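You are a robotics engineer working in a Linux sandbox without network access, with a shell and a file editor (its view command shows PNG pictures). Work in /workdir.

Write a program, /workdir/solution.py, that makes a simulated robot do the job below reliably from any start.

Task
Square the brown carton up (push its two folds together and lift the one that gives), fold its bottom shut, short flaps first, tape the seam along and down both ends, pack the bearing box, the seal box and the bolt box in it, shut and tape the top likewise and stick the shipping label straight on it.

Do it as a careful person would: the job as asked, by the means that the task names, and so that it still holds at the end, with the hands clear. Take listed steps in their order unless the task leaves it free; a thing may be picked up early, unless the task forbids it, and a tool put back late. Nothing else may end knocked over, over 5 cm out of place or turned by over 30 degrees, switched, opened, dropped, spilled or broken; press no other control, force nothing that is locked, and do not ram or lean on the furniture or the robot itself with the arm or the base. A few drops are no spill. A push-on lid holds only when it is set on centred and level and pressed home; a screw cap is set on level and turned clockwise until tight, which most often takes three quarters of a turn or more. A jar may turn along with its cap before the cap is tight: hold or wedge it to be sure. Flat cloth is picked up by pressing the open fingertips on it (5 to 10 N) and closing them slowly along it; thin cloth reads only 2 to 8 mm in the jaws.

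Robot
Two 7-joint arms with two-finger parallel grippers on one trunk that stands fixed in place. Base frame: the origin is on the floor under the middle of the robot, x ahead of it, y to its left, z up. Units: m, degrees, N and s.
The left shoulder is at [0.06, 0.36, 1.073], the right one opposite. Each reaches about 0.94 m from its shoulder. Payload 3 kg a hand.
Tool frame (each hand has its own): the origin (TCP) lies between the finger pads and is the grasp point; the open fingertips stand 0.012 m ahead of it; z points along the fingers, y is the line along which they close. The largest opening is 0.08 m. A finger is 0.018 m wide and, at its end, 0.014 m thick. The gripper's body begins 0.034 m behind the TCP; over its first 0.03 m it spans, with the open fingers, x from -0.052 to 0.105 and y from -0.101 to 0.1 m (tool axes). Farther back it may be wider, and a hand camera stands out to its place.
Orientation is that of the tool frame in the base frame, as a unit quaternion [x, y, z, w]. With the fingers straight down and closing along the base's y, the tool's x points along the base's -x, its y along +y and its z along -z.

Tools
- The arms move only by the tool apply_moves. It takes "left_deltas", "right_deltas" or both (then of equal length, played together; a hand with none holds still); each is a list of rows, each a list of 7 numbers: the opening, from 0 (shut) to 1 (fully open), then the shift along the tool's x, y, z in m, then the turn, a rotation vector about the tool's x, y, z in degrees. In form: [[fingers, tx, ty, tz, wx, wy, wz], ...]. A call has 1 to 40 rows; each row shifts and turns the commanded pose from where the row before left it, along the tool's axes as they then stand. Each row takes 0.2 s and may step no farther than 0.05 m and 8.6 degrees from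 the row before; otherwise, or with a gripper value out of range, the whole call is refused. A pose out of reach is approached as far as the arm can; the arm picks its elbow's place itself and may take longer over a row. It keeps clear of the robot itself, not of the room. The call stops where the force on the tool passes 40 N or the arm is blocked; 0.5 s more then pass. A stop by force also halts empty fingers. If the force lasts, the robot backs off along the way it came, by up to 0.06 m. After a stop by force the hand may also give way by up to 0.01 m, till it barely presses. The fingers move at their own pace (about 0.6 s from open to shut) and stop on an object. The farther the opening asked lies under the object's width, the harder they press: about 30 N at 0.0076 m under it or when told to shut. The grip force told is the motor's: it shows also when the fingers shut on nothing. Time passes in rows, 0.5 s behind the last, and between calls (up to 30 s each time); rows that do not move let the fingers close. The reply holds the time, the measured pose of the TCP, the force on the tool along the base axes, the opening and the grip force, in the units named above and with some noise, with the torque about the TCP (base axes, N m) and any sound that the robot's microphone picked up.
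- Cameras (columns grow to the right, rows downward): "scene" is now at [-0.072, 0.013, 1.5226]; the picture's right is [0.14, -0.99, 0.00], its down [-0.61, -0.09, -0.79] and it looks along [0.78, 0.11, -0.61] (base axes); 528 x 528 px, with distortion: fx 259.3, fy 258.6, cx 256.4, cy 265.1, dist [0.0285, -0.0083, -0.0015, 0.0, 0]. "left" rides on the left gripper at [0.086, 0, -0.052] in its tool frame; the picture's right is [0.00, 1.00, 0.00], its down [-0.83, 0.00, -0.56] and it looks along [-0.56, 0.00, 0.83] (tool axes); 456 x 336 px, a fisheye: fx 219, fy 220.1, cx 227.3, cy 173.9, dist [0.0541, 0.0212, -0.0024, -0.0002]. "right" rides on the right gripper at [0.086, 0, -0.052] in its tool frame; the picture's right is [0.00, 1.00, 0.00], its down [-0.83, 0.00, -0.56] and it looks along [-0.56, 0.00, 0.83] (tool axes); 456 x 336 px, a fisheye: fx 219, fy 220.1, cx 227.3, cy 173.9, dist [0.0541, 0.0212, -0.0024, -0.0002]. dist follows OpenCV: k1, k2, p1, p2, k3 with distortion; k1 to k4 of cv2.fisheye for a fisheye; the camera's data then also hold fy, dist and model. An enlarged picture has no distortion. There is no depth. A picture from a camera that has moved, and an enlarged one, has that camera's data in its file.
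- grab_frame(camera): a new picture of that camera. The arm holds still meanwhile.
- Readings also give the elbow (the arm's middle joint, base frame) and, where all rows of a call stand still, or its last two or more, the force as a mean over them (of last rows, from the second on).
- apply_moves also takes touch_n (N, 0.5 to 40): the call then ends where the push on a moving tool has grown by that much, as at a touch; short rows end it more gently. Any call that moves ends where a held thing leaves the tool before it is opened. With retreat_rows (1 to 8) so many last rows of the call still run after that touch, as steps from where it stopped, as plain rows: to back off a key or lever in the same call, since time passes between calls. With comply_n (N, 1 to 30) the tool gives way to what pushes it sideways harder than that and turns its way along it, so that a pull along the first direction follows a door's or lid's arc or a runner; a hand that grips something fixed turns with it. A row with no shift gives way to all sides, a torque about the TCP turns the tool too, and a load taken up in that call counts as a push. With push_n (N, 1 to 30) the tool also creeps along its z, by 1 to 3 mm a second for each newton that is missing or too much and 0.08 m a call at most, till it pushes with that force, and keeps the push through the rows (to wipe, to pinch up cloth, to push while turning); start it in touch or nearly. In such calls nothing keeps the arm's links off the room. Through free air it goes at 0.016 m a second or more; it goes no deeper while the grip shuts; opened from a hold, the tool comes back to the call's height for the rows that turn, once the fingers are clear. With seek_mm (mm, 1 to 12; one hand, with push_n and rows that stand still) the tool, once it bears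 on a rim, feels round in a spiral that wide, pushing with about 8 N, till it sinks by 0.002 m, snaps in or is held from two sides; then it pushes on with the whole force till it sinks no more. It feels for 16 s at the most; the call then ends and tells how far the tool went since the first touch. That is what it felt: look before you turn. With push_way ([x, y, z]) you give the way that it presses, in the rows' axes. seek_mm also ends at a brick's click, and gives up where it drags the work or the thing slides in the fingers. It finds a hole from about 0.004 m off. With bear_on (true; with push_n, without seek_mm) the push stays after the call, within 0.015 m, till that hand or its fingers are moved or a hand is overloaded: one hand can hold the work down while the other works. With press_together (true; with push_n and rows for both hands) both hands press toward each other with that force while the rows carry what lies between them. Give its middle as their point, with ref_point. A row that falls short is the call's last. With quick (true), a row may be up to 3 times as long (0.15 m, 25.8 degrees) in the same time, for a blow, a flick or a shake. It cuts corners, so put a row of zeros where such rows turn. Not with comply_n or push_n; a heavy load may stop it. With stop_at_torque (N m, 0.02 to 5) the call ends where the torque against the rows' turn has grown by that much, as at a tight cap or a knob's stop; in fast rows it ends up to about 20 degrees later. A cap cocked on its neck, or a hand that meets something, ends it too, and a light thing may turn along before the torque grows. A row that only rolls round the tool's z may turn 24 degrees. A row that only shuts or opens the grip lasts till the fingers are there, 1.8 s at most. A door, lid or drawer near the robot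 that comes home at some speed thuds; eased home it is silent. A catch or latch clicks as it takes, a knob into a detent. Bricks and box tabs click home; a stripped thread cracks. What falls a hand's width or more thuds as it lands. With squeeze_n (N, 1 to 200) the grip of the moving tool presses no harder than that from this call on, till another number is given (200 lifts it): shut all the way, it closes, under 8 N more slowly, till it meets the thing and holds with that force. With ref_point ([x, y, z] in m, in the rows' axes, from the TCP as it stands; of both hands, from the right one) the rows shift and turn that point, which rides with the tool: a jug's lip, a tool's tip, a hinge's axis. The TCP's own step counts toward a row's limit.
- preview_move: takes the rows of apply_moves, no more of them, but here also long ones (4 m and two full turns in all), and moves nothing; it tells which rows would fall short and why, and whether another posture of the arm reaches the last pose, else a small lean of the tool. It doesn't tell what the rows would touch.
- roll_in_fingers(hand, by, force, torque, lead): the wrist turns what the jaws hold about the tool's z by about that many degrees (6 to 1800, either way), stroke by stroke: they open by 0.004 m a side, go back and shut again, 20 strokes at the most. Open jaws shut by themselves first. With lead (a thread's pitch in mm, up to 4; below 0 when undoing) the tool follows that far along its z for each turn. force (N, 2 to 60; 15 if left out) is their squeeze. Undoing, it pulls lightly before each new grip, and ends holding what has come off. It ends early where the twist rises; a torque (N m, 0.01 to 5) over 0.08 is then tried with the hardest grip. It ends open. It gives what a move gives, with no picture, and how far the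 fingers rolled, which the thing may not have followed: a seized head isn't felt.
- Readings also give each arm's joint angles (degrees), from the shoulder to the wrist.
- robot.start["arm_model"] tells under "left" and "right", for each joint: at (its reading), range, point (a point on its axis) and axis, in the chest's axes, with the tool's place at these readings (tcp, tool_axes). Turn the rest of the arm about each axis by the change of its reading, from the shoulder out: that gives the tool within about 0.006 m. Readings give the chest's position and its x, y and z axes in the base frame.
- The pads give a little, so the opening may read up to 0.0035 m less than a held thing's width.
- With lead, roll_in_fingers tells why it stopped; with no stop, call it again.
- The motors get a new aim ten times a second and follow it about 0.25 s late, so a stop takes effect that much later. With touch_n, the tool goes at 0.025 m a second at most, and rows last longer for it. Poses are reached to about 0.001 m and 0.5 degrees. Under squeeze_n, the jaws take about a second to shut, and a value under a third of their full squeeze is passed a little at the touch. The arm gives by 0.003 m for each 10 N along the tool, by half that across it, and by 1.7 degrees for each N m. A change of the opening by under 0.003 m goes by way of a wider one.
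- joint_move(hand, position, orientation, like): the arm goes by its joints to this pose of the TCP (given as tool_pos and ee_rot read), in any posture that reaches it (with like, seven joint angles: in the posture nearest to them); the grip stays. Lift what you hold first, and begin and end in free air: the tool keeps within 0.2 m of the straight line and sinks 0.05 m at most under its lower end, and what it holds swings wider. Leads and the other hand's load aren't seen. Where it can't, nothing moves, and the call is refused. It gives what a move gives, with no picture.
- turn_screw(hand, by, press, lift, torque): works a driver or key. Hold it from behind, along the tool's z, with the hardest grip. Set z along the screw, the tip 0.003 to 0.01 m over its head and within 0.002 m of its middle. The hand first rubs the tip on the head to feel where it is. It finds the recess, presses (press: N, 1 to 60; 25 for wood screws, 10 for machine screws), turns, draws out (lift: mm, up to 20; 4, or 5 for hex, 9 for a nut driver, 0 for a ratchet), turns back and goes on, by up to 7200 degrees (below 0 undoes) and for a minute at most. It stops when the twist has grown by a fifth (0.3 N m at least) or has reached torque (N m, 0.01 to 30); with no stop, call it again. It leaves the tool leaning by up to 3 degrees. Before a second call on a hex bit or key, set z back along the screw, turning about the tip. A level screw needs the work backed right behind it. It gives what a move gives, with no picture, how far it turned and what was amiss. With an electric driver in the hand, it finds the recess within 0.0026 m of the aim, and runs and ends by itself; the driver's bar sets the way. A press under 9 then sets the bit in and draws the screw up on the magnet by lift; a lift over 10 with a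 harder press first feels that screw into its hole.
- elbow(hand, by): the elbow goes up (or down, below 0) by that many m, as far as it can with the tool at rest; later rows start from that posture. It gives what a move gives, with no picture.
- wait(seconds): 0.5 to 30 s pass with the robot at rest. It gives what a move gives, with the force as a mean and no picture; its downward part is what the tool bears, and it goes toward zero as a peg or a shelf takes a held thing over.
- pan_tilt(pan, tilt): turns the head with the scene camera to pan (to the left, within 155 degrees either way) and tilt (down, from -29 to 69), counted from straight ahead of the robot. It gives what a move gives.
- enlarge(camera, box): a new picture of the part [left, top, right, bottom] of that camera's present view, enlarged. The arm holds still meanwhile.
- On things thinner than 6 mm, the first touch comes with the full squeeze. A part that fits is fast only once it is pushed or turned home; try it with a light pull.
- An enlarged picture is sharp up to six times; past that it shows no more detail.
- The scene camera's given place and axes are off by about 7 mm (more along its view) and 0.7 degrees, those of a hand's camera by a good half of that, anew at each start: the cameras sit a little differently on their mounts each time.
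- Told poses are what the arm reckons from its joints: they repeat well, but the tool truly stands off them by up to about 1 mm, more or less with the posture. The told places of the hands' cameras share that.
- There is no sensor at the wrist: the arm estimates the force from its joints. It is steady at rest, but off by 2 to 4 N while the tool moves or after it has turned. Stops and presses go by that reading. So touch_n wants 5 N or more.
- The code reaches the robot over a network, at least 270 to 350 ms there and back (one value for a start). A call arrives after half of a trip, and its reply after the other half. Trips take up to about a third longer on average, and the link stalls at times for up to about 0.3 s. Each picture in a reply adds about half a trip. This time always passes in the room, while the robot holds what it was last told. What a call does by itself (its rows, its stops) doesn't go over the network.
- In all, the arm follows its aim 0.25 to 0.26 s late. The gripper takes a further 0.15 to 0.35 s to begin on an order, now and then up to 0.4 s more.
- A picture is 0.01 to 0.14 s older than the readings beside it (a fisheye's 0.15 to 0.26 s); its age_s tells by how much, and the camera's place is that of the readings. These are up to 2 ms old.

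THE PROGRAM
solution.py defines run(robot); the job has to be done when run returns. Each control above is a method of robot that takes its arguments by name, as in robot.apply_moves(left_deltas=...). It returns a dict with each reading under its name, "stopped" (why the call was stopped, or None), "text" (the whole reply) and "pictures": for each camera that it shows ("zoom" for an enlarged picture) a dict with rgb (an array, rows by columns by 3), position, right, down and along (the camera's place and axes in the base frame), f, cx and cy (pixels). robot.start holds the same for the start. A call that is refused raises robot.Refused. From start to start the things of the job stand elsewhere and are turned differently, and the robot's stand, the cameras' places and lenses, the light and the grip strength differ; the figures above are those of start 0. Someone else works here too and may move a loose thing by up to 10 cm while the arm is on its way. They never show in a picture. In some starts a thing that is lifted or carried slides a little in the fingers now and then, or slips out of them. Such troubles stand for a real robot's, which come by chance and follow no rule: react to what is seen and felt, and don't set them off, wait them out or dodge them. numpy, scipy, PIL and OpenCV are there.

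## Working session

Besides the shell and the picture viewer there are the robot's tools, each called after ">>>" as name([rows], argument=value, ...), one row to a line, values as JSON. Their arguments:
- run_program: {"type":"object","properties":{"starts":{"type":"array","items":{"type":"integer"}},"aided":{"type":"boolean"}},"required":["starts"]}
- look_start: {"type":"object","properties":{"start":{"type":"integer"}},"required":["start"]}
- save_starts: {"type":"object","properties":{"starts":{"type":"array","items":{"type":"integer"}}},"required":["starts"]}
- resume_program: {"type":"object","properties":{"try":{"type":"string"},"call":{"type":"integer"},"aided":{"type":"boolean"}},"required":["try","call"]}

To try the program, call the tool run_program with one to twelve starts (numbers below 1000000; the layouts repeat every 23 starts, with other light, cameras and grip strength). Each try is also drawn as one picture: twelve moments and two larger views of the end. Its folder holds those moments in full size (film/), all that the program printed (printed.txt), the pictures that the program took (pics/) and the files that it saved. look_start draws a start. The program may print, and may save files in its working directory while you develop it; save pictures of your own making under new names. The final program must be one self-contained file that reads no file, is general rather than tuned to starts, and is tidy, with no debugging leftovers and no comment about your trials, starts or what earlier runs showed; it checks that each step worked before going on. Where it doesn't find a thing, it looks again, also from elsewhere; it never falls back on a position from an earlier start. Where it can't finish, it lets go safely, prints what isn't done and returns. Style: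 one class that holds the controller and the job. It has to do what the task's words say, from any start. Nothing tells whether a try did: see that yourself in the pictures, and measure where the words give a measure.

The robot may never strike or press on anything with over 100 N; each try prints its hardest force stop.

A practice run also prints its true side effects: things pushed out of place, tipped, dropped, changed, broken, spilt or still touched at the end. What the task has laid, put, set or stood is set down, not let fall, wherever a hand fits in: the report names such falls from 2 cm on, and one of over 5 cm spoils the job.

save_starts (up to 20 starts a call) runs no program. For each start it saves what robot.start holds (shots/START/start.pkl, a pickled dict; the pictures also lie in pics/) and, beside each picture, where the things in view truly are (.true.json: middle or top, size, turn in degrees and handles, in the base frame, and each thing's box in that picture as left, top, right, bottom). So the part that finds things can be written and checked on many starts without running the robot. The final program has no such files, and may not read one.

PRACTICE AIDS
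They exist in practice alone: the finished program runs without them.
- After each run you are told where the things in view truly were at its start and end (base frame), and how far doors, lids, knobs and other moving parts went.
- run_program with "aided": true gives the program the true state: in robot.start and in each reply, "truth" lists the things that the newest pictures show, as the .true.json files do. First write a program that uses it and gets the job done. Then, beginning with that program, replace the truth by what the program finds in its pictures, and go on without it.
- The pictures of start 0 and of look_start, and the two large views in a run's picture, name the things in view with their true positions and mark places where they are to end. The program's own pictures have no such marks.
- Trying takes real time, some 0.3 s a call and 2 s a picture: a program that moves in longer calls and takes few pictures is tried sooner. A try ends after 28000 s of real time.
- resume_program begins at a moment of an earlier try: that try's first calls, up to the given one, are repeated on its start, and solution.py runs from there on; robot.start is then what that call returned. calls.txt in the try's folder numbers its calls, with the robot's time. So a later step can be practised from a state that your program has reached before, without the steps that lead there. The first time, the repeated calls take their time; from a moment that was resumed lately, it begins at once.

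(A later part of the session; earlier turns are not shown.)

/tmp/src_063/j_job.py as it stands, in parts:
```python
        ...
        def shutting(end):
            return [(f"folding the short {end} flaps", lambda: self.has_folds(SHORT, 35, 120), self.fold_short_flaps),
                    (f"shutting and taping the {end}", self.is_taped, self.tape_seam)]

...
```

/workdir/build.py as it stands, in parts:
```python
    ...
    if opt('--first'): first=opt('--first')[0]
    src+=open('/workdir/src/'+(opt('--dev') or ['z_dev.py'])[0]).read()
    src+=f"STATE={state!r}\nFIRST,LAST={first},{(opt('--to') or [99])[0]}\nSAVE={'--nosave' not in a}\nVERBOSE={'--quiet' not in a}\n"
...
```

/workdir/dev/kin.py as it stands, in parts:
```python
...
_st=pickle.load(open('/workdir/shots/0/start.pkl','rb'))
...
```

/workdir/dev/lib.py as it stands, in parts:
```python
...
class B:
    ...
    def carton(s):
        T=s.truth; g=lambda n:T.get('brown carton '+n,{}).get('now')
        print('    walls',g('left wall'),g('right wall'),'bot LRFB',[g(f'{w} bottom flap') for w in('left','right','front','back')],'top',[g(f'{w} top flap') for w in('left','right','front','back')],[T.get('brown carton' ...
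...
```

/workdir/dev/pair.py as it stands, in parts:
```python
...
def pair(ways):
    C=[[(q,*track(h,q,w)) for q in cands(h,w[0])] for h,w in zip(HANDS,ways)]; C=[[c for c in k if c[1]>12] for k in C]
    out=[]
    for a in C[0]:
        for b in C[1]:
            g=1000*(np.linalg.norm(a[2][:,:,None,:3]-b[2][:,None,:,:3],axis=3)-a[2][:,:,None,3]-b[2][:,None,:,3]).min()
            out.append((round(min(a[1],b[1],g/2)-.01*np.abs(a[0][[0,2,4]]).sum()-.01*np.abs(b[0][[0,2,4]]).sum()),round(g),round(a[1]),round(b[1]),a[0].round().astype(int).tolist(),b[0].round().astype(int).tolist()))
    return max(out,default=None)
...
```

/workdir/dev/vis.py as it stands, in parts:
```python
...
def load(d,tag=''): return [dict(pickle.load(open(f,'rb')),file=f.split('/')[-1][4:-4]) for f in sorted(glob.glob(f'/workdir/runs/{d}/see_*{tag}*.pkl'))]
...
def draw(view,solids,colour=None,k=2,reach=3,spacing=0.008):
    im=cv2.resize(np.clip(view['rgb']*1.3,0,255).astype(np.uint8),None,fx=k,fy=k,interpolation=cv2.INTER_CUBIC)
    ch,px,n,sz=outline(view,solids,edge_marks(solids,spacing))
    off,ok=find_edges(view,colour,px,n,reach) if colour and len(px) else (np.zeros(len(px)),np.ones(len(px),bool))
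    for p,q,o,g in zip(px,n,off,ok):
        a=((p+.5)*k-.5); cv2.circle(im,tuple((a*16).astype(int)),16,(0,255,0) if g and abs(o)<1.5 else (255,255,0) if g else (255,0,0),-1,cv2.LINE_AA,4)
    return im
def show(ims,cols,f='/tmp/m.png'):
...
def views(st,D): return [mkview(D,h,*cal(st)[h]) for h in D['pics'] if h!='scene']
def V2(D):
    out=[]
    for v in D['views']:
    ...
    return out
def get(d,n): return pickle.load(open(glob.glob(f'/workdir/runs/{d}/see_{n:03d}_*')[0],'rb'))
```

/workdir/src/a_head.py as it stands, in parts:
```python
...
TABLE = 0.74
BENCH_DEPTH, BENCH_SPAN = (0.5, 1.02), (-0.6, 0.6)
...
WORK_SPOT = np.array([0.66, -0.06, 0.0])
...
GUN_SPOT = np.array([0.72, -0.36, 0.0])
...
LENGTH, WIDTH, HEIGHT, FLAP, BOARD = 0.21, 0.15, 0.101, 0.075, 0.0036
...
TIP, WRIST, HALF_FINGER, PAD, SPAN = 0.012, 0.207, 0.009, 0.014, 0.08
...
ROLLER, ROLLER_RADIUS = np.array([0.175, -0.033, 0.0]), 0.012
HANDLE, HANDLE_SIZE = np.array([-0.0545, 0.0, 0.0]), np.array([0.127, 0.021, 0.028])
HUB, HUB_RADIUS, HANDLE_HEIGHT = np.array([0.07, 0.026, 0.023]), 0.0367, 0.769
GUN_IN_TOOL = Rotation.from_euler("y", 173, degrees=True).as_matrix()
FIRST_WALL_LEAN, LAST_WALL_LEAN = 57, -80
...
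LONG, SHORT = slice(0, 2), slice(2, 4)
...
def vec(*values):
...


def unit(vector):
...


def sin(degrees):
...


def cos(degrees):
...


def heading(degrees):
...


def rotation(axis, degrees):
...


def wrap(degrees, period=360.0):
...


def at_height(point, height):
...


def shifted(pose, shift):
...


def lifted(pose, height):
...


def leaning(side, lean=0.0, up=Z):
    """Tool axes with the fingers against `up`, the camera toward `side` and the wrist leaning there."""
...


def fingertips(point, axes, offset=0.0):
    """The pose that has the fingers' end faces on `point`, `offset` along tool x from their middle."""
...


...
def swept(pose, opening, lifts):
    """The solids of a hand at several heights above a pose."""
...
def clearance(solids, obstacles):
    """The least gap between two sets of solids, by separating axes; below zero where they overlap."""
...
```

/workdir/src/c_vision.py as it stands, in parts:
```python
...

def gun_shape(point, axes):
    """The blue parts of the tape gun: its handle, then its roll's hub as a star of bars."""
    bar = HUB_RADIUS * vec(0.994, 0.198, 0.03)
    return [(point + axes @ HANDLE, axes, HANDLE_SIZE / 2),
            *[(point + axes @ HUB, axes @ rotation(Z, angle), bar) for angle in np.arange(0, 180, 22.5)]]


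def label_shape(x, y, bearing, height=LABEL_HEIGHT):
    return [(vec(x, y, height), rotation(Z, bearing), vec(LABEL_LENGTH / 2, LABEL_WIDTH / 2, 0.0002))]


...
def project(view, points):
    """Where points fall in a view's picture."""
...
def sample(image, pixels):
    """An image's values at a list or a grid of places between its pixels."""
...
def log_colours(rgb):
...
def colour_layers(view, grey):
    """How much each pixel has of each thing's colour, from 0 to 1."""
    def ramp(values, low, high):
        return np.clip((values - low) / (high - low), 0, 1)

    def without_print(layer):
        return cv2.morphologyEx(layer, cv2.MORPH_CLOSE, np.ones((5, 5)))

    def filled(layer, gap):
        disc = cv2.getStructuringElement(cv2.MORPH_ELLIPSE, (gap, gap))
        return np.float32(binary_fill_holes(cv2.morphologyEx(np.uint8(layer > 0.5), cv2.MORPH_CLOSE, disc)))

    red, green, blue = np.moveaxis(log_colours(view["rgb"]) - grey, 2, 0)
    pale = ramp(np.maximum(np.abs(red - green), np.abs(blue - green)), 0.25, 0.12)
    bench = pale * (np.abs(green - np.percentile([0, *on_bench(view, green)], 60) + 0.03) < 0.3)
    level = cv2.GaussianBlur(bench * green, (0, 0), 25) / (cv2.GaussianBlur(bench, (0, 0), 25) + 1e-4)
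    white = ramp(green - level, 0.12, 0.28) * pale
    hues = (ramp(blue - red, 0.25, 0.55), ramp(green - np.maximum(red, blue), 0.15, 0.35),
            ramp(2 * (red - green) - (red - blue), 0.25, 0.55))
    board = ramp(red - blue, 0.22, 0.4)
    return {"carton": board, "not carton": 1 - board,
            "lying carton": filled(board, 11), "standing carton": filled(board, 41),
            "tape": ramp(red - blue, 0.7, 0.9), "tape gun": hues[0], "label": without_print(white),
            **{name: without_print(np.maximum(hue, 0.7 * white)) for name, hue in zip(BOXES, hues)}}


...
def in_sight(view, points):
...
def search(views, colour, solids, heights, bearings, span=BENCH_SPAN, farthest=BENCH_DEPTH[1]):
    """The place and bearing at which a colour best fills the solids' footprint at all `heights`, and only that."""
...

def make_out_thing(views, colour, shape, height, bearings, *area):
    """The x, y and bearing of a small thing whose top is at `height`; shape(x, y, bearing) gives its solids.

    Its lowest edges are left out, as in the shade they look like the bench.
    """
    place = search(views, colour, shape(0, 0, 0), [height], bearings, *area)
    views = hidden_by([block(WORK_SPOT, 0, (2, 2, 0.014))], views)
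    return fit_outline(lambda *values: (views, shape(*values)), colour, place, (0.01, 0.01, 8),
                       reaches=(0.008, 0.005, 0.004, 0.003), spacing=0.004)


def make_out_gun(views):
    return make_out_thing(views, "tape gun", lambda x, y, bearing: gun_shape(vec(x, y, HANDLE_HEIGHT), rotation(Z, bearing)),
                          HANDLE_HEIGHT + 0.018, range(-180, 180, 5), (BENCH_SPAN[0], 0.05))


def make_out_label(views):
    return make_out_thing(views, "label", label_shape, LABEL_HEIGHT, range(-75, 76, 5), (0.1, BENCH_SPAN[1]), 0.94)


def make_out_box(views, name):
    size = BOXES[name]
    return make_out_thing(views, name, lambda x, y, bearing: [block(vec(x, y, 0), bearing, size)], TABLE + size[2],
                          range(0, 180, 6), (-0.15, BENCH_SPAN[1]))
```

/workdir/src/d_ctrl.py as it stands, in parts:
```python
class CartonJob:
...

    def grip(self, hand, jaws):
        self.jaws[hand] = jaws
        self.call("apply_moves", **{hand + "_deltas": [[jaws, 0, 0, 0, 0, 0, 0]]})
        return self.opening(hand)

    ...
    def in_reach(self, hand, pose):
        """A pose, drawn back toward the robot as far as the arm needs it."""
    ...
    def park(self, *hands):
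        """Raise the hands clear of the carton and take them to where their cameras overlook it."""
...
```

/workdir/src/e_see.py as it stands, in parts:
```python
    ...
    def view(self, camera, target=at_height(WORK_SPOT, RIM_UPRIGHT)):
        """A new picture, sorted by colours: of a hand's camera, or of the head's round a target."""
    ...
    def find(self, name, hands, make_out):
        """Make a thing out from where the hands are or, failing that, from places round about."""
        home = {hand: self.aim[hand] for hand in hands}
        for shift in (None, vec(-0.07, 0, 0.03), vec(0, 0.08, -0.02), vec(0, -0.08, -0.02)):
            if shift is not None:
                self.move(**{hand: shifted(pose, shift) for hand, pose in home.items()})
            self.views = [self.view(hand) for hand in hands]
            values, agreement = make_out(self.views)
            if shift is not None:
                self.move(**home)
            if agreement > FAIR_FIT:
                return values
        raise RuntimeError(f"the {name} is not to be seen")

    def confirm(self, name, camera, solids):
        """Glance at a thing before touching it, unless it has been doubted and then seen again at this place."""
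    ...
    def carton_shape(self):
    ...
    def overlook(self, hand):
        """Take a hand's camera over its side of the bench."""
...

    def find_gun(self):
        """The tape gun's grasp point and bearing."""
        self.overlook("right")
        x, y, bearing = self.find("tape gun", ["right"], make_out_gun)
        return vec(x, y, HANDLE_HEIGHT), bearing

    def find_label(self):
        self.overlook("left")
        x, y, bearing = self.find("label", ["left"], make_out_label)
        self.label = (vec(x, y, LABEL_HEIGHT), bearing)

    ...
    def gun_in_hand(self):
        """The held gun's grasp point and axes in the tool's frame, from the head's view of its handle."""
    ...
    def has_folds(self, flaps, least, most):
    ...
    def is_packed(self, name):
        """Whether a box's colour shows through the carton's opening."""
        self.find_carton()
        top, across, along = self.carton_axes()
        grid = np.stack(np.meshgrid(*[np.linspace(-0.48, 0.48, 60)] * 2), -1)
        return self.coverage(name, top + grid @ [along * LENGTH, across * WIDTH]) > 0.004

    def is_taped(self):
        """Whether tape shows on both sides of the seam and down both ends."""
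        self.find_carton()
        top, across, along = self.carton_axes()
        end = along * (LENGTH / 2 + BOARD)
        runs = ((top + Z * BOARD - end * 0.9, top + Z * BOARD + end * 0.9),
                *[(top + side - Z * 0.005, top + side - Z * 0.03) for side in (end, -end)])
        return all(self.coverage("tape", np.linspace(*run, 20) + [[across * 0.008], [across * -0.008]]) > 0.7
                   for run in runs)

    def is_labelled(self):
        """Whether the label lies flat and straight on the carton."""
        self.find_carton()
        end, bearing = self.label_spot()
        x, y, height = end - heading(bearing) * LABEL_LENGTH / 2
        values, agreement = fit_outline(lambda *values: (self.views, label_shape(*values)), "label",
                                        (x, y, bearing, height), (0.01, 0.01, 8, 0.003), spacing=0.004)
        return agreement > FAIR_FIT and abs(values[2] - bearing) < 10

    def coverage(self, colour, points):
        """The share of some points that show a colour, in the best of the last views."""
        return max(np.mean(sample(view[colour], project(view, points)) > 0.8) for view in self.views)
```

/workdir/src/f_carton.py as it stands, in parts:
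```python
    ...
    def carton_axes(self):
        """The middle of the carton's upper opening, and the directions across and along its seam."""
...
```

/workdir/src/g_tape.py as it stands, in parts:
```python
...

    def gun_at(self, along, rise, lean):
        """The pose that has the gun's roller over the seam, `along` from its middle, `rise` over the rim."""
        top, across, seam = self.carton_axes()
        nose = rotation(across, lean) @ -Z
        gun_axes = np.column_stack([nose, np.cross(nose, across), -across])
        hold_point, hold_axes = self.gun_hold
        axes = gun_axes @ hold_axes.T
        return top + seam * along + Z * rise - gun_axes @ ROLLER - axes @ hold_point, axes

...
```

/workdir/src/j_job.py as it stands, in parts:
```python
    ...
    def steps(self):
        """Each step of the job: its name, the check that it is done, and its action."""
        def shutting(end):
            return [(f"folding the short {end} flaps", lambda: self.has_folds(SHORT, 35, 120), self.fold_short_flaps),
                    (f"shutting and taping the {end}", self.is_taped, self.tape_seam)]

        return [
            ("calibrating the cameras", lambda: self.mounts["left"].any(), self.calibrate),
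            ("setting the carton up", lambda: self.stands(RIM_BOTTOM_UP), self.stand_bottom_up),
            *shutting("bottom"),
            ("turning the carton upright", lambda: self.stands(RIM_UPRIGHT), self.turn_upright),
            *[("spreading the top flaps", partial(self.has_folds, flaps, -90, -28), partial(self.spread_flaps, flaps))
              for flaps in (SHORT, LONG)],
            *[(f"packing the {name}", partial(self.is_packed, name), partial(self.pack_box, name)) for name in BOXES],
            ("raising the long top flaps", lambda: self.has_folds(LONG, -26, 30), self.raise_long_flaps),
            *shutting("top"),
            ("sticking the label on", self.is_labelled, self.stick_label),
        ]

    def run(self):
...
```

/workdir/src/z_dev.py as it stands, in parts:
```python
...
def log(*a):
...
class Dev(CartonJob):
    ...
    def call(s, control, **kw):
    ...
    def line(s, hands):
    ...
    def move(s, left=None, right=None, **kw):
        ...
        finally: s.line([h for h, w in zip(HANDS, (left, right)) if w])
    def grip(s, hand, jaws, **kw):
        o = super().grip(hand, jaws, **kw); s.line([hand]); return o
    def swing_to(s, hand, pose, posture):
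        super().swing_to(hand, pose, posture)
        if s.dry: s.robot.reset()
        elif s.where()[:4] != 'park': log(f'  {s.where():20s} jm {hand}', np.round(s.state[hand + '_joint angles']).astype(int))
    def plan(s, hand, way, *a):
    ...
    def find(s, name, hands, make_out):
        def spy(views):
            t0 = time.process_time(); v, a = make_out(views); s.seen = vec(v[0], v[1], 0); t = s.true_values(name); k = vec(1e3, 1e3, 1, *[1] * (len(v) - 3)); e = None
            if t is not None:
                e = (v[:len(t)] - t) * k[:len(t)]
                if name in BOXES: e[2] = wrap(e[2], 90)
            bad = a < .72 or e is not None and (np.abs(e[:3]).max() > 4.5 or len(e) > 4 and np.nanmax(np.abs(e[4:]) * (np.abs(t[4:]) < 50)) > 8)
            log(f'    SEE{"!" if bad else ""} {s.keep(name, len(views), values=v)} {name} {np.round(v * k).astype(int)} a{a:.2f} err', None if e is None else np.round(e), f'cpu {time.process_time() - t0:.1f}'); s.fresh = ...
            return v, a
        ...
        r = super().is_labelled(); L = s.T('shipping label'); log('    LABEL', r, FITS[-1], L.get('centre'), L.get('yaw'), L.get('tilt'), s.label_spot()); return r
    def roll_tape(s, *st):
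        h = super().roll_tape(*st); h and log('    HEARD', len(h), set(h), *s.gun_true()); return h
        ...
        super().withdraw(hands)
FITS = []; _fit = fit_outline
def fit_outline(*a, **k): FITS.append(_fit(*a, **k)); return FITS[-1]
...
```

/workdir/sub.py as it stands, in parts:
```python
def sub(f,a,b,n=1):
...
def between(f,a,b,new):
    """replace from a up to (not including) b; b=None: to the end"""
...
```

View /tmp/m.png

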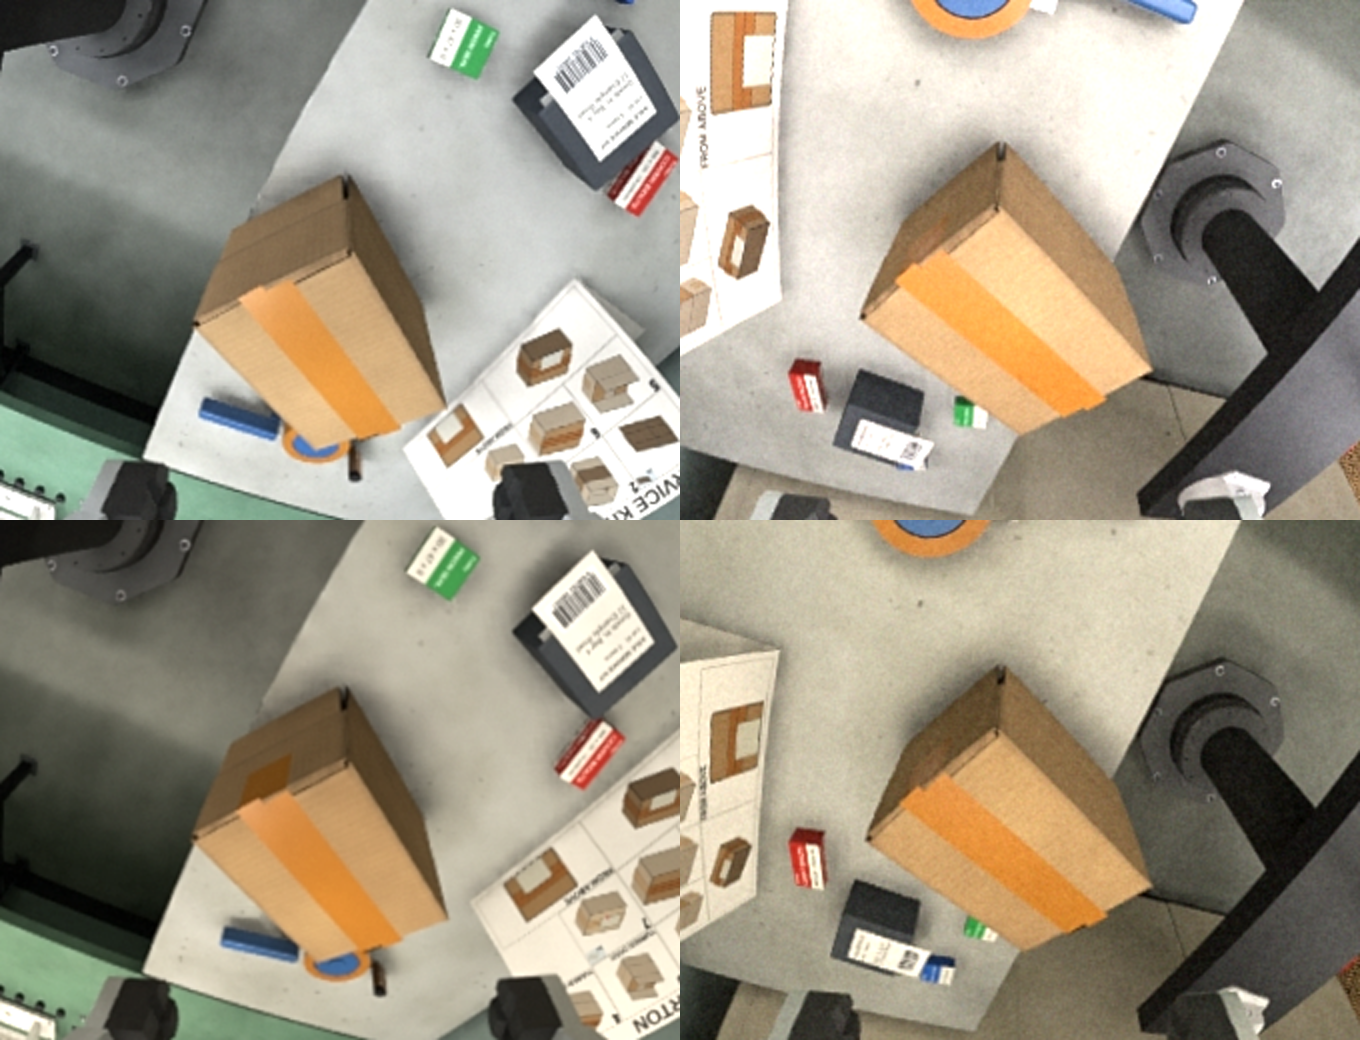

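```bash
cd /workdir; cat > /tmp/t.py <<'E'
exec(open('/workdir/dev/vis.py').read())
import re
for d in sorted(glob.glob('runs/06[34]_start*')):
    L=open(d+'/log.txt').read().split('\n'); ns=[int(re.search(r'SEE!? (\d+)',L[i-1]).group(1)) for i,l in enumerate(L) if 'COVER tape' in l and 'SEE' in L[i-1]]
    for n in ns:
        D=get(d[5:],n); vs=V2(D); x,y,b=D['values'][:3]
        if D['values'][4]<60: continue
        top=vec(x,y,D['job']['rim']); across,along=heading(b),heading(b+90); end=along*(LENGTH/2+BOARD); out=[]
        runs=((top+Z*BOARD-end*.9,top+Z*BOARD+end*.9),*[(top+s-Z*.008,top+s-Z*.03) for s in (end,-end)])
        for r,vi in zip((runs[0],runs[0],runs[1],runs[2]),(0,1,0,1)):
            v=vs[vi]; lc=log_colours(v['rgb']); f=lambda offs:sample(lc,project(v,np.linspace(*r,20)+np.array(offs)[:,None,None]*across)).mean(0)
            dd=f([-.008,0,.008])-f([-.055,-.045,.045,.055]); w=dd[:,0]-dd[:,2]; out.append(f'{np.percentile(w,20):.2f}/{np.median(w):.2f} g{np.median(dd[:,1]):.2f}')
        print(d[5:],n,*out,sep=' | ')
E
python3 /tmp/t.py
```

```text
063_start23 | 18 | 0.63/0.71 g-0.16 | 0.63/0.68 g-0.16 | 0.89/0.92 g-0.20 | 0.04/0.06 g0.11
063_start23 | 69 | 0.62/0.70 g-0.16 | 0.64/0.70 g-0.16 | 0.72/0.74 g-0.16 | 0.09/0.19 g0.15
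063_start6 | 18 | 0.64/0.73 g-0.16 | 0.55/0.65 g-0.13 | 0.85/0.86 g-0.17 | -0.04/-0.03 g0.18
063_start6 | 87 | 0.64/0.72 g-0.16 | 0.59/0.67 g-0.15 | 0.66/0.68 g-0.18 | 0.05/0.16 g0.19
063_start7 | 23 | 0.66/0.78 g-0.17 | 0.62/0.65 g-0.15 | -0.00/-0.00 g0.01 | 0.05/0.07 g-0.05
064_start0 | 20 | 0.58/0.75 g-0.18 | 0.57/0.66 g-0.15 | 0.85/0.86 g-0.17 | -0.07/-0.06 g0.21
064_start0 | 68 | 0.61/0.75 g-0.17 | 0.60/0.66 g-0.16 | 0.60/0.68 g-0.13 | 0.02/0.13 g0.25
064_start24 | 18 | 0.58/0.71 g-0.16 | 0.58/0.69 g-0.15 | 0.80/0.82 g-0.18 | -0.03/-0.02 g0.16
064_start24 | 69 | 0.59/0.73 g-0.16 | 0.60/0.70 g-0.17 | 0.67/0.70 g-0.14 | 0.03/0.15 g0.20
064_start25 | 18 | 0.57/0.74 g-0.17 | 0.65/0.74 g-0.17 | 0.79/0.83 g-0.15 | -0.08/-0.07 g0.17
064_start25 | 63 | 0.56/0.73 g-0.18 | 0.64/0.73 g-0.19 | 0.54/0.60 g-0.11 | 0.02/0.11 g0.19
064_start26 | 18 | 0.58/0.73 g-0.16 | 0.58/0.68 g-0.16 | 0.82/0.82 g-0.16 | -0.05/-0.03 g0.17
064_start26 | 63 | 0.60/0.73 g-0.16 | 0.61/0.74 g-0.17 | 0.61/0.67 g-0.16 | -0.01/0.05 g0.23
064_start27 | 18 | 0.57/0.68 g-0.15 | 0.59/0.67 g-0.14 | 0.00/0.01 g-0.01 | 0.03/0.04 g0.12
064_start27 | 63 | 0.57/0.67 g-0.17 | 0.62/0.69 g-0.17 | 0.60/0.65 g-0.14 | 0.12/0.19 g0.15
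064_start29 | 18 | 0.61/0.75 g-0.15 | 0.54/0.67 g-0.13 | 0.82/0.82 g-0.16 | -0.10/-0.08 g0.22
064_start29 | 63 | 0.61/0.75 g-0.17 | 0.57/0.69 g-0.15 | 0.57/0.60 g-0.13 | 0.00/0.09 g0.25
064_start5 | 18 | 0.58/0.74 g-0.16 | 0.57/0.66 g-0.15 | 0.86/0.88 g-0.15 | -0.07/-0.05 g0.19
064_start7 | 18 | 0.61/0.76 g-0.16 | 0.54/0.63 g-0.14 | 0.86/0.89 g-0.18 | -0.10/-0.08 g0.19
064_start7 | 66 | 0.63/0.77 g-0.17 | 0.56/0.64 g-0.14 | 0.66/0.72 g-0.16 | 0.00/0.09 g0.19
```

```bash
cd /workdir; cat > /tmp/e.py <<'E'
from sub import *
between('e_see.py','    def is_taped(self):','    def is_labelled','''    def is_taped(self):
        """Whether tape shows on both sides of the seam and down both ends."""
        if not self.has_folds(LONG, 60, 130):
            return False
        top, across, along = self.carton_axes()
        end = along * (LENGTH / 2 + BOARD)
        seam = (top + Z * BOARD - end * 0.9, top + Z * BOARD + end * 0.9)
        first, last = [(top + side - Z * 0.008, top + side - Z * 0.03) for side in (-end, end)]
        if not (shows_tape(self.views[0], seam, across) and shows_tape(self.views[0], last, across)):
            return False
        self.move(right=shifted(self.aim["right"], vec(0.09, 0, -0.15)))
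        return shows_tape(self.view("right"), first, across)

''')
between('e_see.py','''        grid = np.stack(np.meshgrid(*[np.linspace(-0.48''','    def is_taped','''        grid = np.stack(np.meshgrid(*[np.linspace(-0.48, 0.48, 60)] * 2), -1)
        opening = top + grid @ [along * LENGTH, across * WIDTH]
        return any(np.mean(sample(view[name], project(view, opening)) > 0.8) > 0.004 for view in self.views)

''')
between('e_see.py','\n    def coverage(self',None,'')
sub('c_vision.py','''            "tape": ramp(red - blue, 0.7, 0.9), "tape gun"''','''            "tape gun"''')
sub('c_vision.py','''def make_out_thing(''','''def shows_tape(view, run, across):
    """Whether the carton is warmer in colour on both sides of a line than it is farther out."""
    red, _, blue = np.moveaxis(log_colours(view["rgb"]), 2, 0)
    lines = np.linspace(*run, 20) + np.outer((-0.007, 0.007, -0.055, -0.045, 0.045, 0.055), across)[:, None]
    warmth = sample(red - blue, project(view, lines))
    return np.mean(warmth[:2] - np.median(warmth[2:], axis=0) > 0.25) > 0.7


def make_out_thing(''')
between('z_dev.py','    def coverage(s','    def is_labelled','')
sub('z_dev.py','FITS = []; _fit','''_st = shows_tape
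def shows_tape(view, run, across):
    red, _, blue = np.moveaxis(log_colours(view["rgb"]), 2, 0); w = sample(red - blue, project(view, np.linspace(*run, 20) + np.outer((-0.007, 0.007, -0.055, -0.045, 0.045, 0.055), across)[:, None])); d = w[:2] - np.median(w[2:], axis=0)
    r = _st(view, run, across); log(f'    TAPE{"" if r and np.percentile(d, 30) > .4 else "!"} {r}', np.round(np.percentile(d, [10, 30, 50]), 2)); return r
FITS = []; _fit''')
E
PYTHONPATH=. python3 /tmp/e.py; cat src/f_carton.py | sed -n 1,400p | grep -n "def " ; cat dev/dry.py | cut -c1-260; grep -n "find(s,name" -A6 dry.sh | cut -c200-600; sed -n 3,6p dry.sh | cut -c200-900
```

```text
4:    def carton_axes(self):
8:    def square_up(self):
17:    def slide_flat_carton(self):
19:        def pressing(share, height):
30:    def open_carton(self):
32:        def pinch(angle, press=None):
47:    def true_corners(self):
49:        def on_top(shear, press):
61:    def tip(self, centre, across, half, pitches, clear, goal):
63:        def set_down():
79:    def stand_bottom_up(self):
89:    def turn_upright(self):
100:    def turn_to(self, bearing, spot=WORK_SPOT, slack=1):
105:    def slide_by_flap(self, bearing, spot):
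106:        def holding(share, lift):
119:    def slide_between_hands(self, bearing, spot):
120:        def holding(share, gap):
131:    def fold_short_flaps(self):
133:        def pushing(fold, gap=0.0):
153:    def fold_long_flaps(self):
158:        def pushing(hand, fold, gap=0.0):
192:    def holding_seam(self):
197:    def spread_flaps(self, flaps):
199:        def inside(fold, lift=0.0):
212:    def raise_long_flaps(self):
214:        def outside(reach):
"""kinematic stand-in for the robot: min-norm tracking + clearances"""
import sys; sys.path.insert(0,'/workdir/dev')
import numpy as np, pickle
from scipy.spatial.transform import Rotation as Rot
from kin import ARM
HS=('left','right')
def step(arm,q,p,R,its=5):
    for i in range(its):
        a,B,Pt,Ax=arm.fk(q,True)
        e=np.r_[p-a,0.3*Rot.from_matrix(R@B.T).as_rotvec()]
        if np.linalg.norm(e)<2e-5: break
        J=np.vstack([np.cross(Ax,a-Pt).T,0.3*Ax.T]); w=np.ones(7)
        for k in range(3):
            d=np.degrees((J*w).T@np.linalg.solve((J*w)@J.T+1e-4*np.eye(6),e))
            bad=((q+d<arm.rng[:,0])|(q+d>arm.rng[:,1]))&(w>0)
            if not bad.any(): break
            w[bad]=0
        q=np.clip(q+d,arm.rng[:,0],arm.rng[:,1])
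    a,B=arm.fk(q)
    return q,np.linalg.norm(p-a)+0.1*Rot.from_matrix(R@B.T).magnitude()
def balls(arm,q):
    p,R,P,Ax=arm.fk(q,True); out=[]
    seg=lambda a,b,r,n:[(*(a+(b-a)*k/(n-1)),r) for k in range(n)]
    out+=seg(P[0],P[2],0.07,4)+seg(P[3],P[4],0.065,7)+[(*P[3],0.09),(*P[6],0.055)]+seg(p-R[:,2]*0.13,p-R[:,2]*0.25,0.05,3)
    out+=seg(p+R@[0,-0.075,-0.065],p+R@[0,0.075,-0.065],0.033,5)+[(*(p+R@[0.09,0,-0.068]),0.024),(*(p+R@[-0.04,0,-0.064]),0.022)]
    g=np.sign(P[0][1]); out+=[(*(P[5]+Ax[4]*b-Ax[5]*a*g),0.056) for b,a in((0,.04),(0,.075),(.07,.06),(.14,.04))]
    return np.array(out)
class Refused(Exception): pass
class Dry:
    Refused=Refused; held=0.022
    def __init__(s,q=None,start=9):
        st=pickle.load(open(f'/workdir/shots/{start}/start.pkl','rb'))
        s.q={h:np.array(q[h] if q else st[h+'_joint angles'],float) for h in HS}; s.g={h:1 for h in HS}; s.t=0
        s.cmd={h:ARM[h].fk(s.q[h]) for h in HS}; s.reset(); s.start=dict(s.reply(),arm_model=st['arm_model'])
    def reset(s): s.st=dict(lm=999,rm=999,lj=0,rj=0,lq4=999,rq4=999,ely=0,gap=9,err=0,lq6=999,rq6=999)
    def note(s):
        st=s.st
        for h in HS:
            a=ARM[h]; m=np.minimum(s.q[h]-a.rng[:,0],a.rng[:,1]-s.q[h])
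            if m.min()<st[h[0]+'m']: st[h[0]+'m']=m.min(); st[h[0]+'j']=m.argmin()+1
            st[h[0]+'q4']=min(st[h[0]+'q4'],s.q[h][3]); st[h[0]+'q6']=min(st[h[0]+'q6'],s.q[h][5])
        st['ely']=max(st['ely'],ARM['left'].fk(s.q['left'],True)[2][3][1])
        a,b=[balls(ARM[h],s.q[h]) for h in HS]
        st['gap']=min(st['gap'],(np.linalg.norm(a[:,None,:3]-b[None,:,:3],axis=2)-a[:,None,3]-b[None,:,3]).min())
    def report(s,tag=''):
        t=s.st; o=f"{tag:14s} marg L{t['lm']:.0f}(j{t['lj']}) R{t['rm']:.0f}(j{t['rj']}) q4 {t['lq4']:.0f}/{t['rq4']:.0f} q6 {t['lq6']:.0f}/{t['rq6']:.0f} ely {t['ely']:.2f} gap {t['gap']*1000:.0f} err {t['err']*1000:.0f} | "+' '.join(str(np.round(s.q[h]).asty
    def reply(s):
        r={'t':s.t,'stopped':None,'text':'','chest position':[0,0,1.073],'chest axes':np.eye(3).tolist()}
        for h in HS:
            p,R,P,_=ARM[h].fk(s.q[h],True)
            r.update({h+'_tool_pos':p.tolist(),h+'_ee_rot':Rot.from_matrix(R).as_quat().tolist(),h+'_force':[0,0,0],h+'_torque':[0,0,0],h+'_opening':max(s.held,0.08*s.g[h]),h+'_grip_force':0,h+'_joint angles':s.q[h].tolist(),h+'_elbow':P[3].tolist()})
        return r
    def apply_moves(s,left_deltas=None,right_deltas=None,**kw):
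        rows={h:d for h,d in zip(HS,(left_deltas,right_deltas)) if d}
        for i in range(len(next(iter(rows.values())))):
            for h,d in rows.items():
                r=d[i]; assert np.linalg.norm(r[1:4])<=0.0501 and np.linalg.norm(r[4:])<=8.61,('row too long',h,i,r)
                p,R=s.cmd[h]; s.cmd[h]=(p+R@r[1:4],R@Rot.from_rotvec(r[4:],degrees=True).as_matrix()); s.g[h]=r[0]
                s.q[h],e=step(ARM[h],s.q[h],*s.cmd[h]); s.st['err']=max(s.st['err'],e)
            s.note(); s.t+=0.2
        s.t+=0.9; return s.reply()
    def wait(s,seconds): s.t+=seconds; return s.reply()
    def elbow(s,hand,by):
        arm=ARM[hand]; z=lambda q:arm.fk(q,True)[2][3][2]; q=s.q[hand]; goal=z(q)+by
        for k in range(150):
            a,B,Pt,Ax=arm.fk(q,True); n=np.linalg.svd(np.vstack([np.cross(Ax,a-Pt).T,Ax.T]))[2][-1]*2
            if (z(q+n)-z(q))*by<0: n=-n
            q2,e=step(arm,q+n,*s.cmd[hand])
            if (z(q2)-z(q))*np.sign(by)<2e-5 or e>1e-3 or arm.marg(q2)<2: break
            q=q2
            if (z(q)-goal)*by>=0: break
        s.q[hand]=q; s.note(); return s.reply()
    def joint_move(s,hand,position,orientation,like=None):
        s.cmd[hand]=(np.array(position),Rot.from_quat(orientation).as_matrix())
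        s.q[hand],e=step(ARM[hand],np.array(s.q[hand] if like is None else like,float),*s.cmd[hand],30); s.st['err']=max(s.st['err'],e); s.note(); return s.reply()




lse (.8,.17,87)}[name]





ambda **k:dict(r.reply(),pictures={'scene':0}); G['optics']=lambda *a:0; Dev.roll_tape=lambda s,*a:CartonJob.roll_tape(s,*a)+['rip']
```

```bash
cd /workdir; cat > /tmp/t.py <<'E'
exec(open('/workdir/dev/vis.py').read())
ims=[]
for d,n in (('063_start5',19),('063_start5',20),('063_start5',21),('064_start5',70),('064_start5',72),('064_start5',73)):
    D=get(d,n); v=V2(D)[0]; g=get(d,22 if d[2]=='3' else 70)['truth']['blue tape gun']; b=g['yaw']; p=vec(*g['handles'][0])+heading(b)*.06; print(g['handles'],b,g['tilt'])
    for h in (.769+.023,):
        G=np.stack(np.meshgrid(np.arange(-.13,.2,.0006),np.arange(.09,-.09,-.0006),[0]),-1)[:,:,0]; P=at_height(p,h)+G@rotation(Z,b).T
        im=np.clip(sample(v['rgb'],project(v,P))*1.3,0,255).astype(np.uint8)
        for x in np.arange(-.1,.2,.05): cv2.line(im,(int((x+.13)/.0006),0),(int((x+.13)/.0006),300),(0,255,0) if abs(x)>1e-6 else (255,0,0))
        for y in np.arange(-.05,.06,.05): cv2.line(im,(0,int((.09-y)/.0006)),(600,int((.09-y)/.0006)),(0,255,0) if abs(y)>1e-6 else (255,0,0))
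        ims.append(im)
show(ims,3)
E
python3 /tmp/t.py
```

```text
[[0.744, -0.207, 0.761]] 41.0 176
[[0.744, -0.207, 0.761]] 41.0 176
[[0.744, -0.207, 0.761]] 41.0 176
[[0.947, -0.125, 0.761]] -74.0 176
[[0.947, -0.125, 0.761]] -74.0 176
[[0.947, -0.125, 0.761]] -74.0 176
```

View /tmp/m.png

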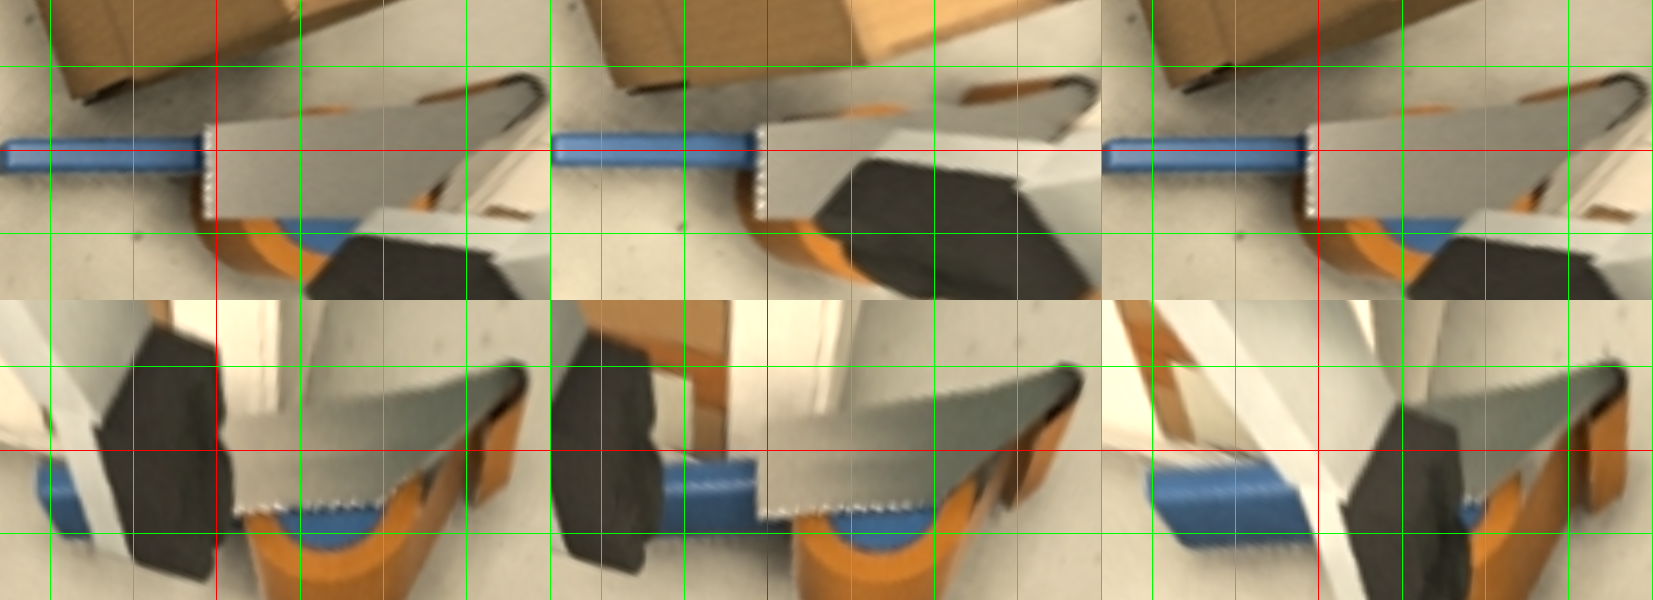

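```bash
cd /workdir; cp -r src /tmp/src_064b; cat > /tmp/e.py <<'E'
from sub import *
between('c_vision.py','def gun_shape(','def label_shape','''def lying_gun(x, y, bearing, overturned=False):
    """The grasp point and the axes of the tape gun on the bench; overturned, it rests on its butt and its roll."""
    if overturned:
        return vec(x, y, HANDLE_HEIGHT - 0.004), rotation(Z, bearing) @ rotation(Y, -4) @ rotation(X, 180)
    return vec(x, y, HANDLE_HEIGHT), rotation(Z, bearing)


def gun_shape(point, axes):
    """The blue parts of the tape gun: its handle, then its roll's hub as a star of bars.

    On the overturned gun a plate covers the handle's end and all but a sliver of the hub.
    """
    if axes[2, 2] < -0.5:
        return [(point + axes @ (HANDLE - X * 0.007), axes, HANDLE_SIZE / 2 - X * 0.007),
                (point + axes @ (HUB * (1, 1, -1) + Y * 0.024), axes, vec(0.024, 0.009, 0.001))]
    bar = HUB_RADIUS * vec(0.994, 0.198, 0.03)
    return [(point + axes @ HANDLE, axes, HANDLE_SIZE / 2),
            *[(point + axes @ HUB, axes @ rotation(Z, angle), bar) for angle in np.arange(0, 180, 22.5)]]


''')
between('c_vision.py','def make_out_gun(','def make_out_label','''def make_out_gun(views):
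    """The tape gun's x, y and bearing, and whether it is overturned; a view that hides its hub tells nothing."""
    def fit(overturned):
        def shape(*place):
            return gun_shape(*lying_gun(*place, overturned))

        place, agreement = make_out_thing(views, "tape gun", shape, HANDLE_HEIGHT + 0.016, range(-180, 180, 5),
                                          (BENCH_SPAN[0], 0.05))
        return (*place, overturned), agreement * in_sight(views[0], shape(*place)[1][0][None]).item()

    return max(map(fit, (False, True)), key=lambda pair: pair[1])


''')
between('e_see.py','    def find_gun(self','    def find_label','''    def find_gun(self):
        """The tape gun's x, y and bearing, and whether it is overturned."""
        self.overlook("right")
        return self.find("tape gun", ["right"], make_out_gun)

''')
sub('e_see.py','''        for shift in (None, vec(-0.07, 0, 0.03), vec(0, 0.08, -0.02), vec(0, -0.08, -0.02)):
            if shift is not None:
                self.move(**{hand: shifted(pose, shift) for hand, pose in home.items()})
''','''        for shift in (None, vec(-0.07, 0, 0.03), vec(0.1, 0, -0.02), vec(0, 0.08, -0.02), vec(0, -0.08, -0.02)):
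            if shift is not None:
                self.move(**{hand: self.in_reach(hand, shifted(pose, shift)) for hand, pose in home.items()})
''')
between('d_ctrl.py','    def grip(self','    def swing_to','''    def grip(self, hand, jaws, squeeze=200):
        self.jaws[hand] = jaws
        self.call("apply_moves", **{hand + "_deltas": [[jaws, 0, 0, 0, 0, 0, 0]]}, squeeze_n=squeeze)
        return self.opening(hand)

''')
between('g_tape.py','    def gun_at(','    def roll_tape','''    def holding_gun(self, point, gun_axes):
        """The pose that has the held gun's grasp point and axes so."""
        hold_point, hold_axes = self.gun_hold
        axes = gun_axes @ hold_axes.T
        return point - axes @ hold_point, axes

    def gun_at(self, along, rise, lean):
        """The pose that has the gun's roller over the seam, `along` from its middle, `rise` over the rim."""
        top, across, seam = self.carton_axes()
        nose = rotation(across, lean) @ -Z
        axes = np.column_stack([nose, np.cross(nose, across), -across])
        return self.holding_gun(top + seam * along + Z * rise - axes @ ROLLER, axes)

    def gun_way_up(self, bearing):
        """From lying at a bearing to upright beside the carton, with the gun's nose kept low over the free bench."""
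        def held(azimuth, pitch):
            point = at_height(GUN_SPOT, HANDLE_HEIGHT + 0.025 + ROLLER[0] * sin(pitch))
            return self.holding_gun(point, rotation(Z, azimuth) @ rotation(Y, pitch))

        way = [*[held(azimuth, 0) for azimuth in np.linspace(wrap(bearing - 50) + 50, self.bearing - 135, 3)],
               *[held(self.bearing - turn, pitch) for turn, pitch in ((150, 25), (165, 55), (180, 90))]]
        return [*way, (WORK_SPOT + vec(0.08, -0.18, 1.08), way[-1][1])]

    def has_room(self, pose, opening):
        """Whether the hand can come down to a pose without touching the carton."""
        return clearance(swept(pose, opening, (0, 0.05, 0.1)), self.carton_shape()) > 0.005

    def grip_gun(self, way, posture, gun, squeeze=200):
        """Come down from the first pose of a way and grip the lying gun's handle at the second."""
        self.swing_to("right", way[0], posture)
        self.move(right=shifted(way[1], Z * 0.08), jaws=0.8)
        self.confirm("tape gun", "right", gun_shape(*gun))
        self.move(right=way[1], step=0.015)
        if not 0.018 < self.grip("right", 0.0, squeeze) < 0.028:
            raise RuntimeError("the tape gun's handle is not in the hand")

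    def take_gun(self):
        """Pick the tape gun up and raise it, or else bring it into a place and onto the side where that can be done."""
        x, y, bearing, overturned = self.find_gun()
        gun = lying_gun(x, y, bearing, overturned)
        if overturned:
            self.turn_gun_over(gun, bearing)
            return
        self.gun_hold = (np.zeros(3), GUN_IN_TOOL)
        grasp = self.holding_gun(*gun)
        way = [shifted(grasp, Z * 0.22), grasp, shifted(grasp, Z * 0.025), *self.gun_way_up(bearing),
               self.gun_at(-0.135, -0.045, FIRST_WALL_LEAN), self.gun_at(-0.098, 0.012, -10), self.gun_at(0, 0.012, 0),
               self.gun_at(0.1, 0.012, -30), self.gun_at(0.12, -0.005, LAST_WALL_LEAN),
               self.gun_at(0.115, -0.045, LAST_WALL_LEAN)]
        posture, margin = self.plan("right", way)
        if margin < 3 or not self.has_room(grasp, SPAN):
            self.drag_gun(gun[0])
            return
        self.grip_gun(way, posture, gun)
        self.gun_rest = self.gun_rest or (x, y, bearing)
        self.carried = ("right", self.put_gun_back)
        self.move(right=[shifted(grasp, Z * lift) for lift in (0.005, 0.025)], step=0.01)
        self.move(right=self.gun_way_up(bearing), step=0.025, turn=8)
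        self.follow_gun()

    def drag_gun(self, point):
        """Drag the lying gun by a point of its handle toward the free bench, where the hand can come over it."""
        drag, options = unit(at_height(GUN_SPOT - point, 0)) * 0.06, []
        for azimuth, lean in itertools.product(range(-180, -29, 30), (25, 45)):
            press = fingertips(point + Z * HANDLE_SIZE[2] / 2, leaning(heading(azimuth), lean), HALF_FINGER)
            way = [shifted(press, drag * share + Z * lift)
                   for share, lift in ((0, 0.2), (0, 0.01), (0, -0.003), (1, -0.003), (1, 0.02))]
            if self.has_room(press, 0):
                options.append((*self.plan("right", way, self.carton_shape()), way))
        if not options:
            raise RuntimeError("there is no way to reach the tape gun")
        posture, _, way = max(options, key=lambda option: option[1])
        self.swing_to("right", way[0], posture)
        self.move(right=way[1], jaws=0.0)
        self.move(right=way[2:], step=0.005)
        self.park("right")

    def turn_gun_over(self, gun, bearing):
        """Lift the gun by its butt, letting it swing down in a light grip, and lay it down on its other side."""
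        def laying(elevation, axes):
            nose = at_height(GUN_SPOT + X * 0.145, TABLE)
            return nose + (Z * sin(elevation) - X * 1.06 * cos(elevation)) * BUTT_TO_NOSE, axes

        point, axes = gun
        butt, options = point + axes @ BUTT, []
        for first, last, lean in ((bearing, -180, 20), (bearing - 180, 0, -20)):
            turns = [leaning(heading(azimuth), lean * share)
                     for azimuth, share in np.linspace((wrap(first + 135) - 135, -1), (last, 1), 4)]
            places = np.linspace(at_height(butt, HANGING), at_height(laying(75, None)[0], HANGING), 4)
            way = [(butt + Z * 0.22, turns[0]), (butt, turns[0]), *zip(places, turns),
                   *[laying(elevation, turns[-1]) for elevation in (68, 55, 40, 25, 6)]]
            if self.has_room(way[1], SPAN):
                options.append((*self.plan("right", way), way))
        posture, margin, way = max(options, key=lambda option: option[1], default=(None, 0, None))
        if margin < 3:
            self.drag_gun(point + axes @ HANDLE)
            return
        self.grip_gun(way, posture, gun, LIGHT_GRIP)
        self.move(right=way[2], step=0.015)
        self.grip("right", 0.0)
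        self.move(right=way[3:7], step=0.02)
        self.grip("right", 0.0, LIGHT_GRIP)
        self.move(right=way[7:], step=0.012)
        self.grip("right", 0.7)
        self.move(right=shifted(way[-1], Z * 0.1))

    def follow_gun(self):
        """Allow for it if the gun has slid a little in the fingers; if it has slid far, it needs a new grip."""
        point, axes = self.gun_in_hand()
        slide = np.linalg.norm(point - self.gun_hold[0] + (axes - self.gun_hold[1]) @ ROLLER)
        if slide > 0.008:
            self.gun_hold = (point, axes)
        if slide > 0.016:
            raise RuntimeError("the tape gun has slid in the fingers")

    def put_gun_back(self):
        """Take the gun over the carton, down to the free bench and low across it to where it lay."""
        *way, _, _ = self.gun_way_up(self.gun_rest[2])
        rest, height = self.holding_gun(*lying_gun(*self.gun_rest)), self.rim + 0.21
        over = lifted(self.aim["right"], max(height, self.aim["right"][0][2] + 0.03))
        self.move(right=[over, lifted(way[-1], height), *way[::-1], shifted(rest, Z * 0.025)], step=0.04)
        self.move(right=shifted(rest, Z * 0.002), step=0.005)
        self.grip("right", 0.7)
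        self.carried = self.gun_rest = None
        self.move(right=shifted(rest, Z * 0.1))

    def fetch_gun_back(self):
        """Take a gun that has slipped from the hand back to its place."""
        self.park()
        self.take_gun()
        if self.carried:
            self.put_gun_back()

''')
sub('a_head.py','GUN_IN_TOOL = ','BUTT, BUTT_TO_NOSE, HANGING, LIGHT_GRIP = np.array([-0.1, 0.0, 0.0]), 0.29, 1.065, 10\nGUN_IN_TOOL = ')
sub('j_job.py','''        return [
            ("calib''','''        tidying = ("putting the tape gun back", lambda: not self.gun_rest, self.fetch_gun_back)
        return [
            ("calib''')
sub('j_job.py','''            *shutting("bottom"),
''','''            *shutting("bottom"),
            tidying,
''')
sub('j_job.py','''self.stick_label),
''','''self.stick_label),
            tidying,
''')
sub('z_dev.py',"k = vec(1e3, 1e3, 1, *[1] * (len(v) - 3)); e = None","v = np.array(v, float); k = vec(1e3, 1e3, 1, *[1] * (len(v) - 3)); e = None")
sub('z_dev.py',"def grip(s, hand, jaws, **kw):\n        o = super().grip(hand, jaws, **kw)","def grip(s, hand, jaws, *a):\n        o = super().grip(hand, jaws, *a)")
E
PYTHONPATH=. python3 /tmp/e.py; cat > /tmp/t.py <<'E'
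exec(open('/workdir/dev/vis.py').read())
ims=[]
for d,ns in (('063_start5',(15,17,19,20,21)),('064_start5',(15,70,71,72,73))):
    for n in ns:
        D=get(d,n); vs=V2(D); v,a=make_out_gun(vs); print(d,n,np.array(v),round(a,2)); ims.append(draw(vs[0],gun_shape(*lying_gun(*v)),'tape gun',k=1,spacing=.004))
for f in sorted(glob.glob('runs/06[34]_start*/see_*_tape gun.pkl')):
    if 'start5' in f: continue
    D=pickle.load(open(f,'rb')); v,a=make_out_gun(V2(D)); print(f[5:16],np.round((np.array(v[:3])-D['values'])*[1e3,1e3,1],1),v[3],round(a,2),end='; ')
show(ims[2:5]+ims[6:9],3)
E
python3 /tmp/t.py
```

```text
063_start5 15 [ 0.7648 -0.3636  6.4957  0.    ] 1.0
063_start5 17 [ 0.7523 -0.379   4.8326  0.    ] 0.97
063_start5 19 [   0.7066   -0.2443 -137.6979    0.    ] 0.36
063_start5 20 [ 0.7841 -0.1734 40.8494  0.    ] 0.0
063_start5 21 [ 0.7854 -0.1688 43.3826  0.    ] 0.5
064_start5 15 [ 0.7647 -0.3636  6.5455  0.    ] 0.99
064_start5 70 [  0.9705  -0.1833 -75.5675   1.    ] 0.61
064_start5 71 [  0.9605  -0.1778 -70.2389   1.    ] 0.6
064_start5 72 [  0.9638  -0.1805 -72.8283   1.    ] 0.78
064_start5 73 [ 0.8996 -0.1982 50.0899  0.    ] 0.29
```

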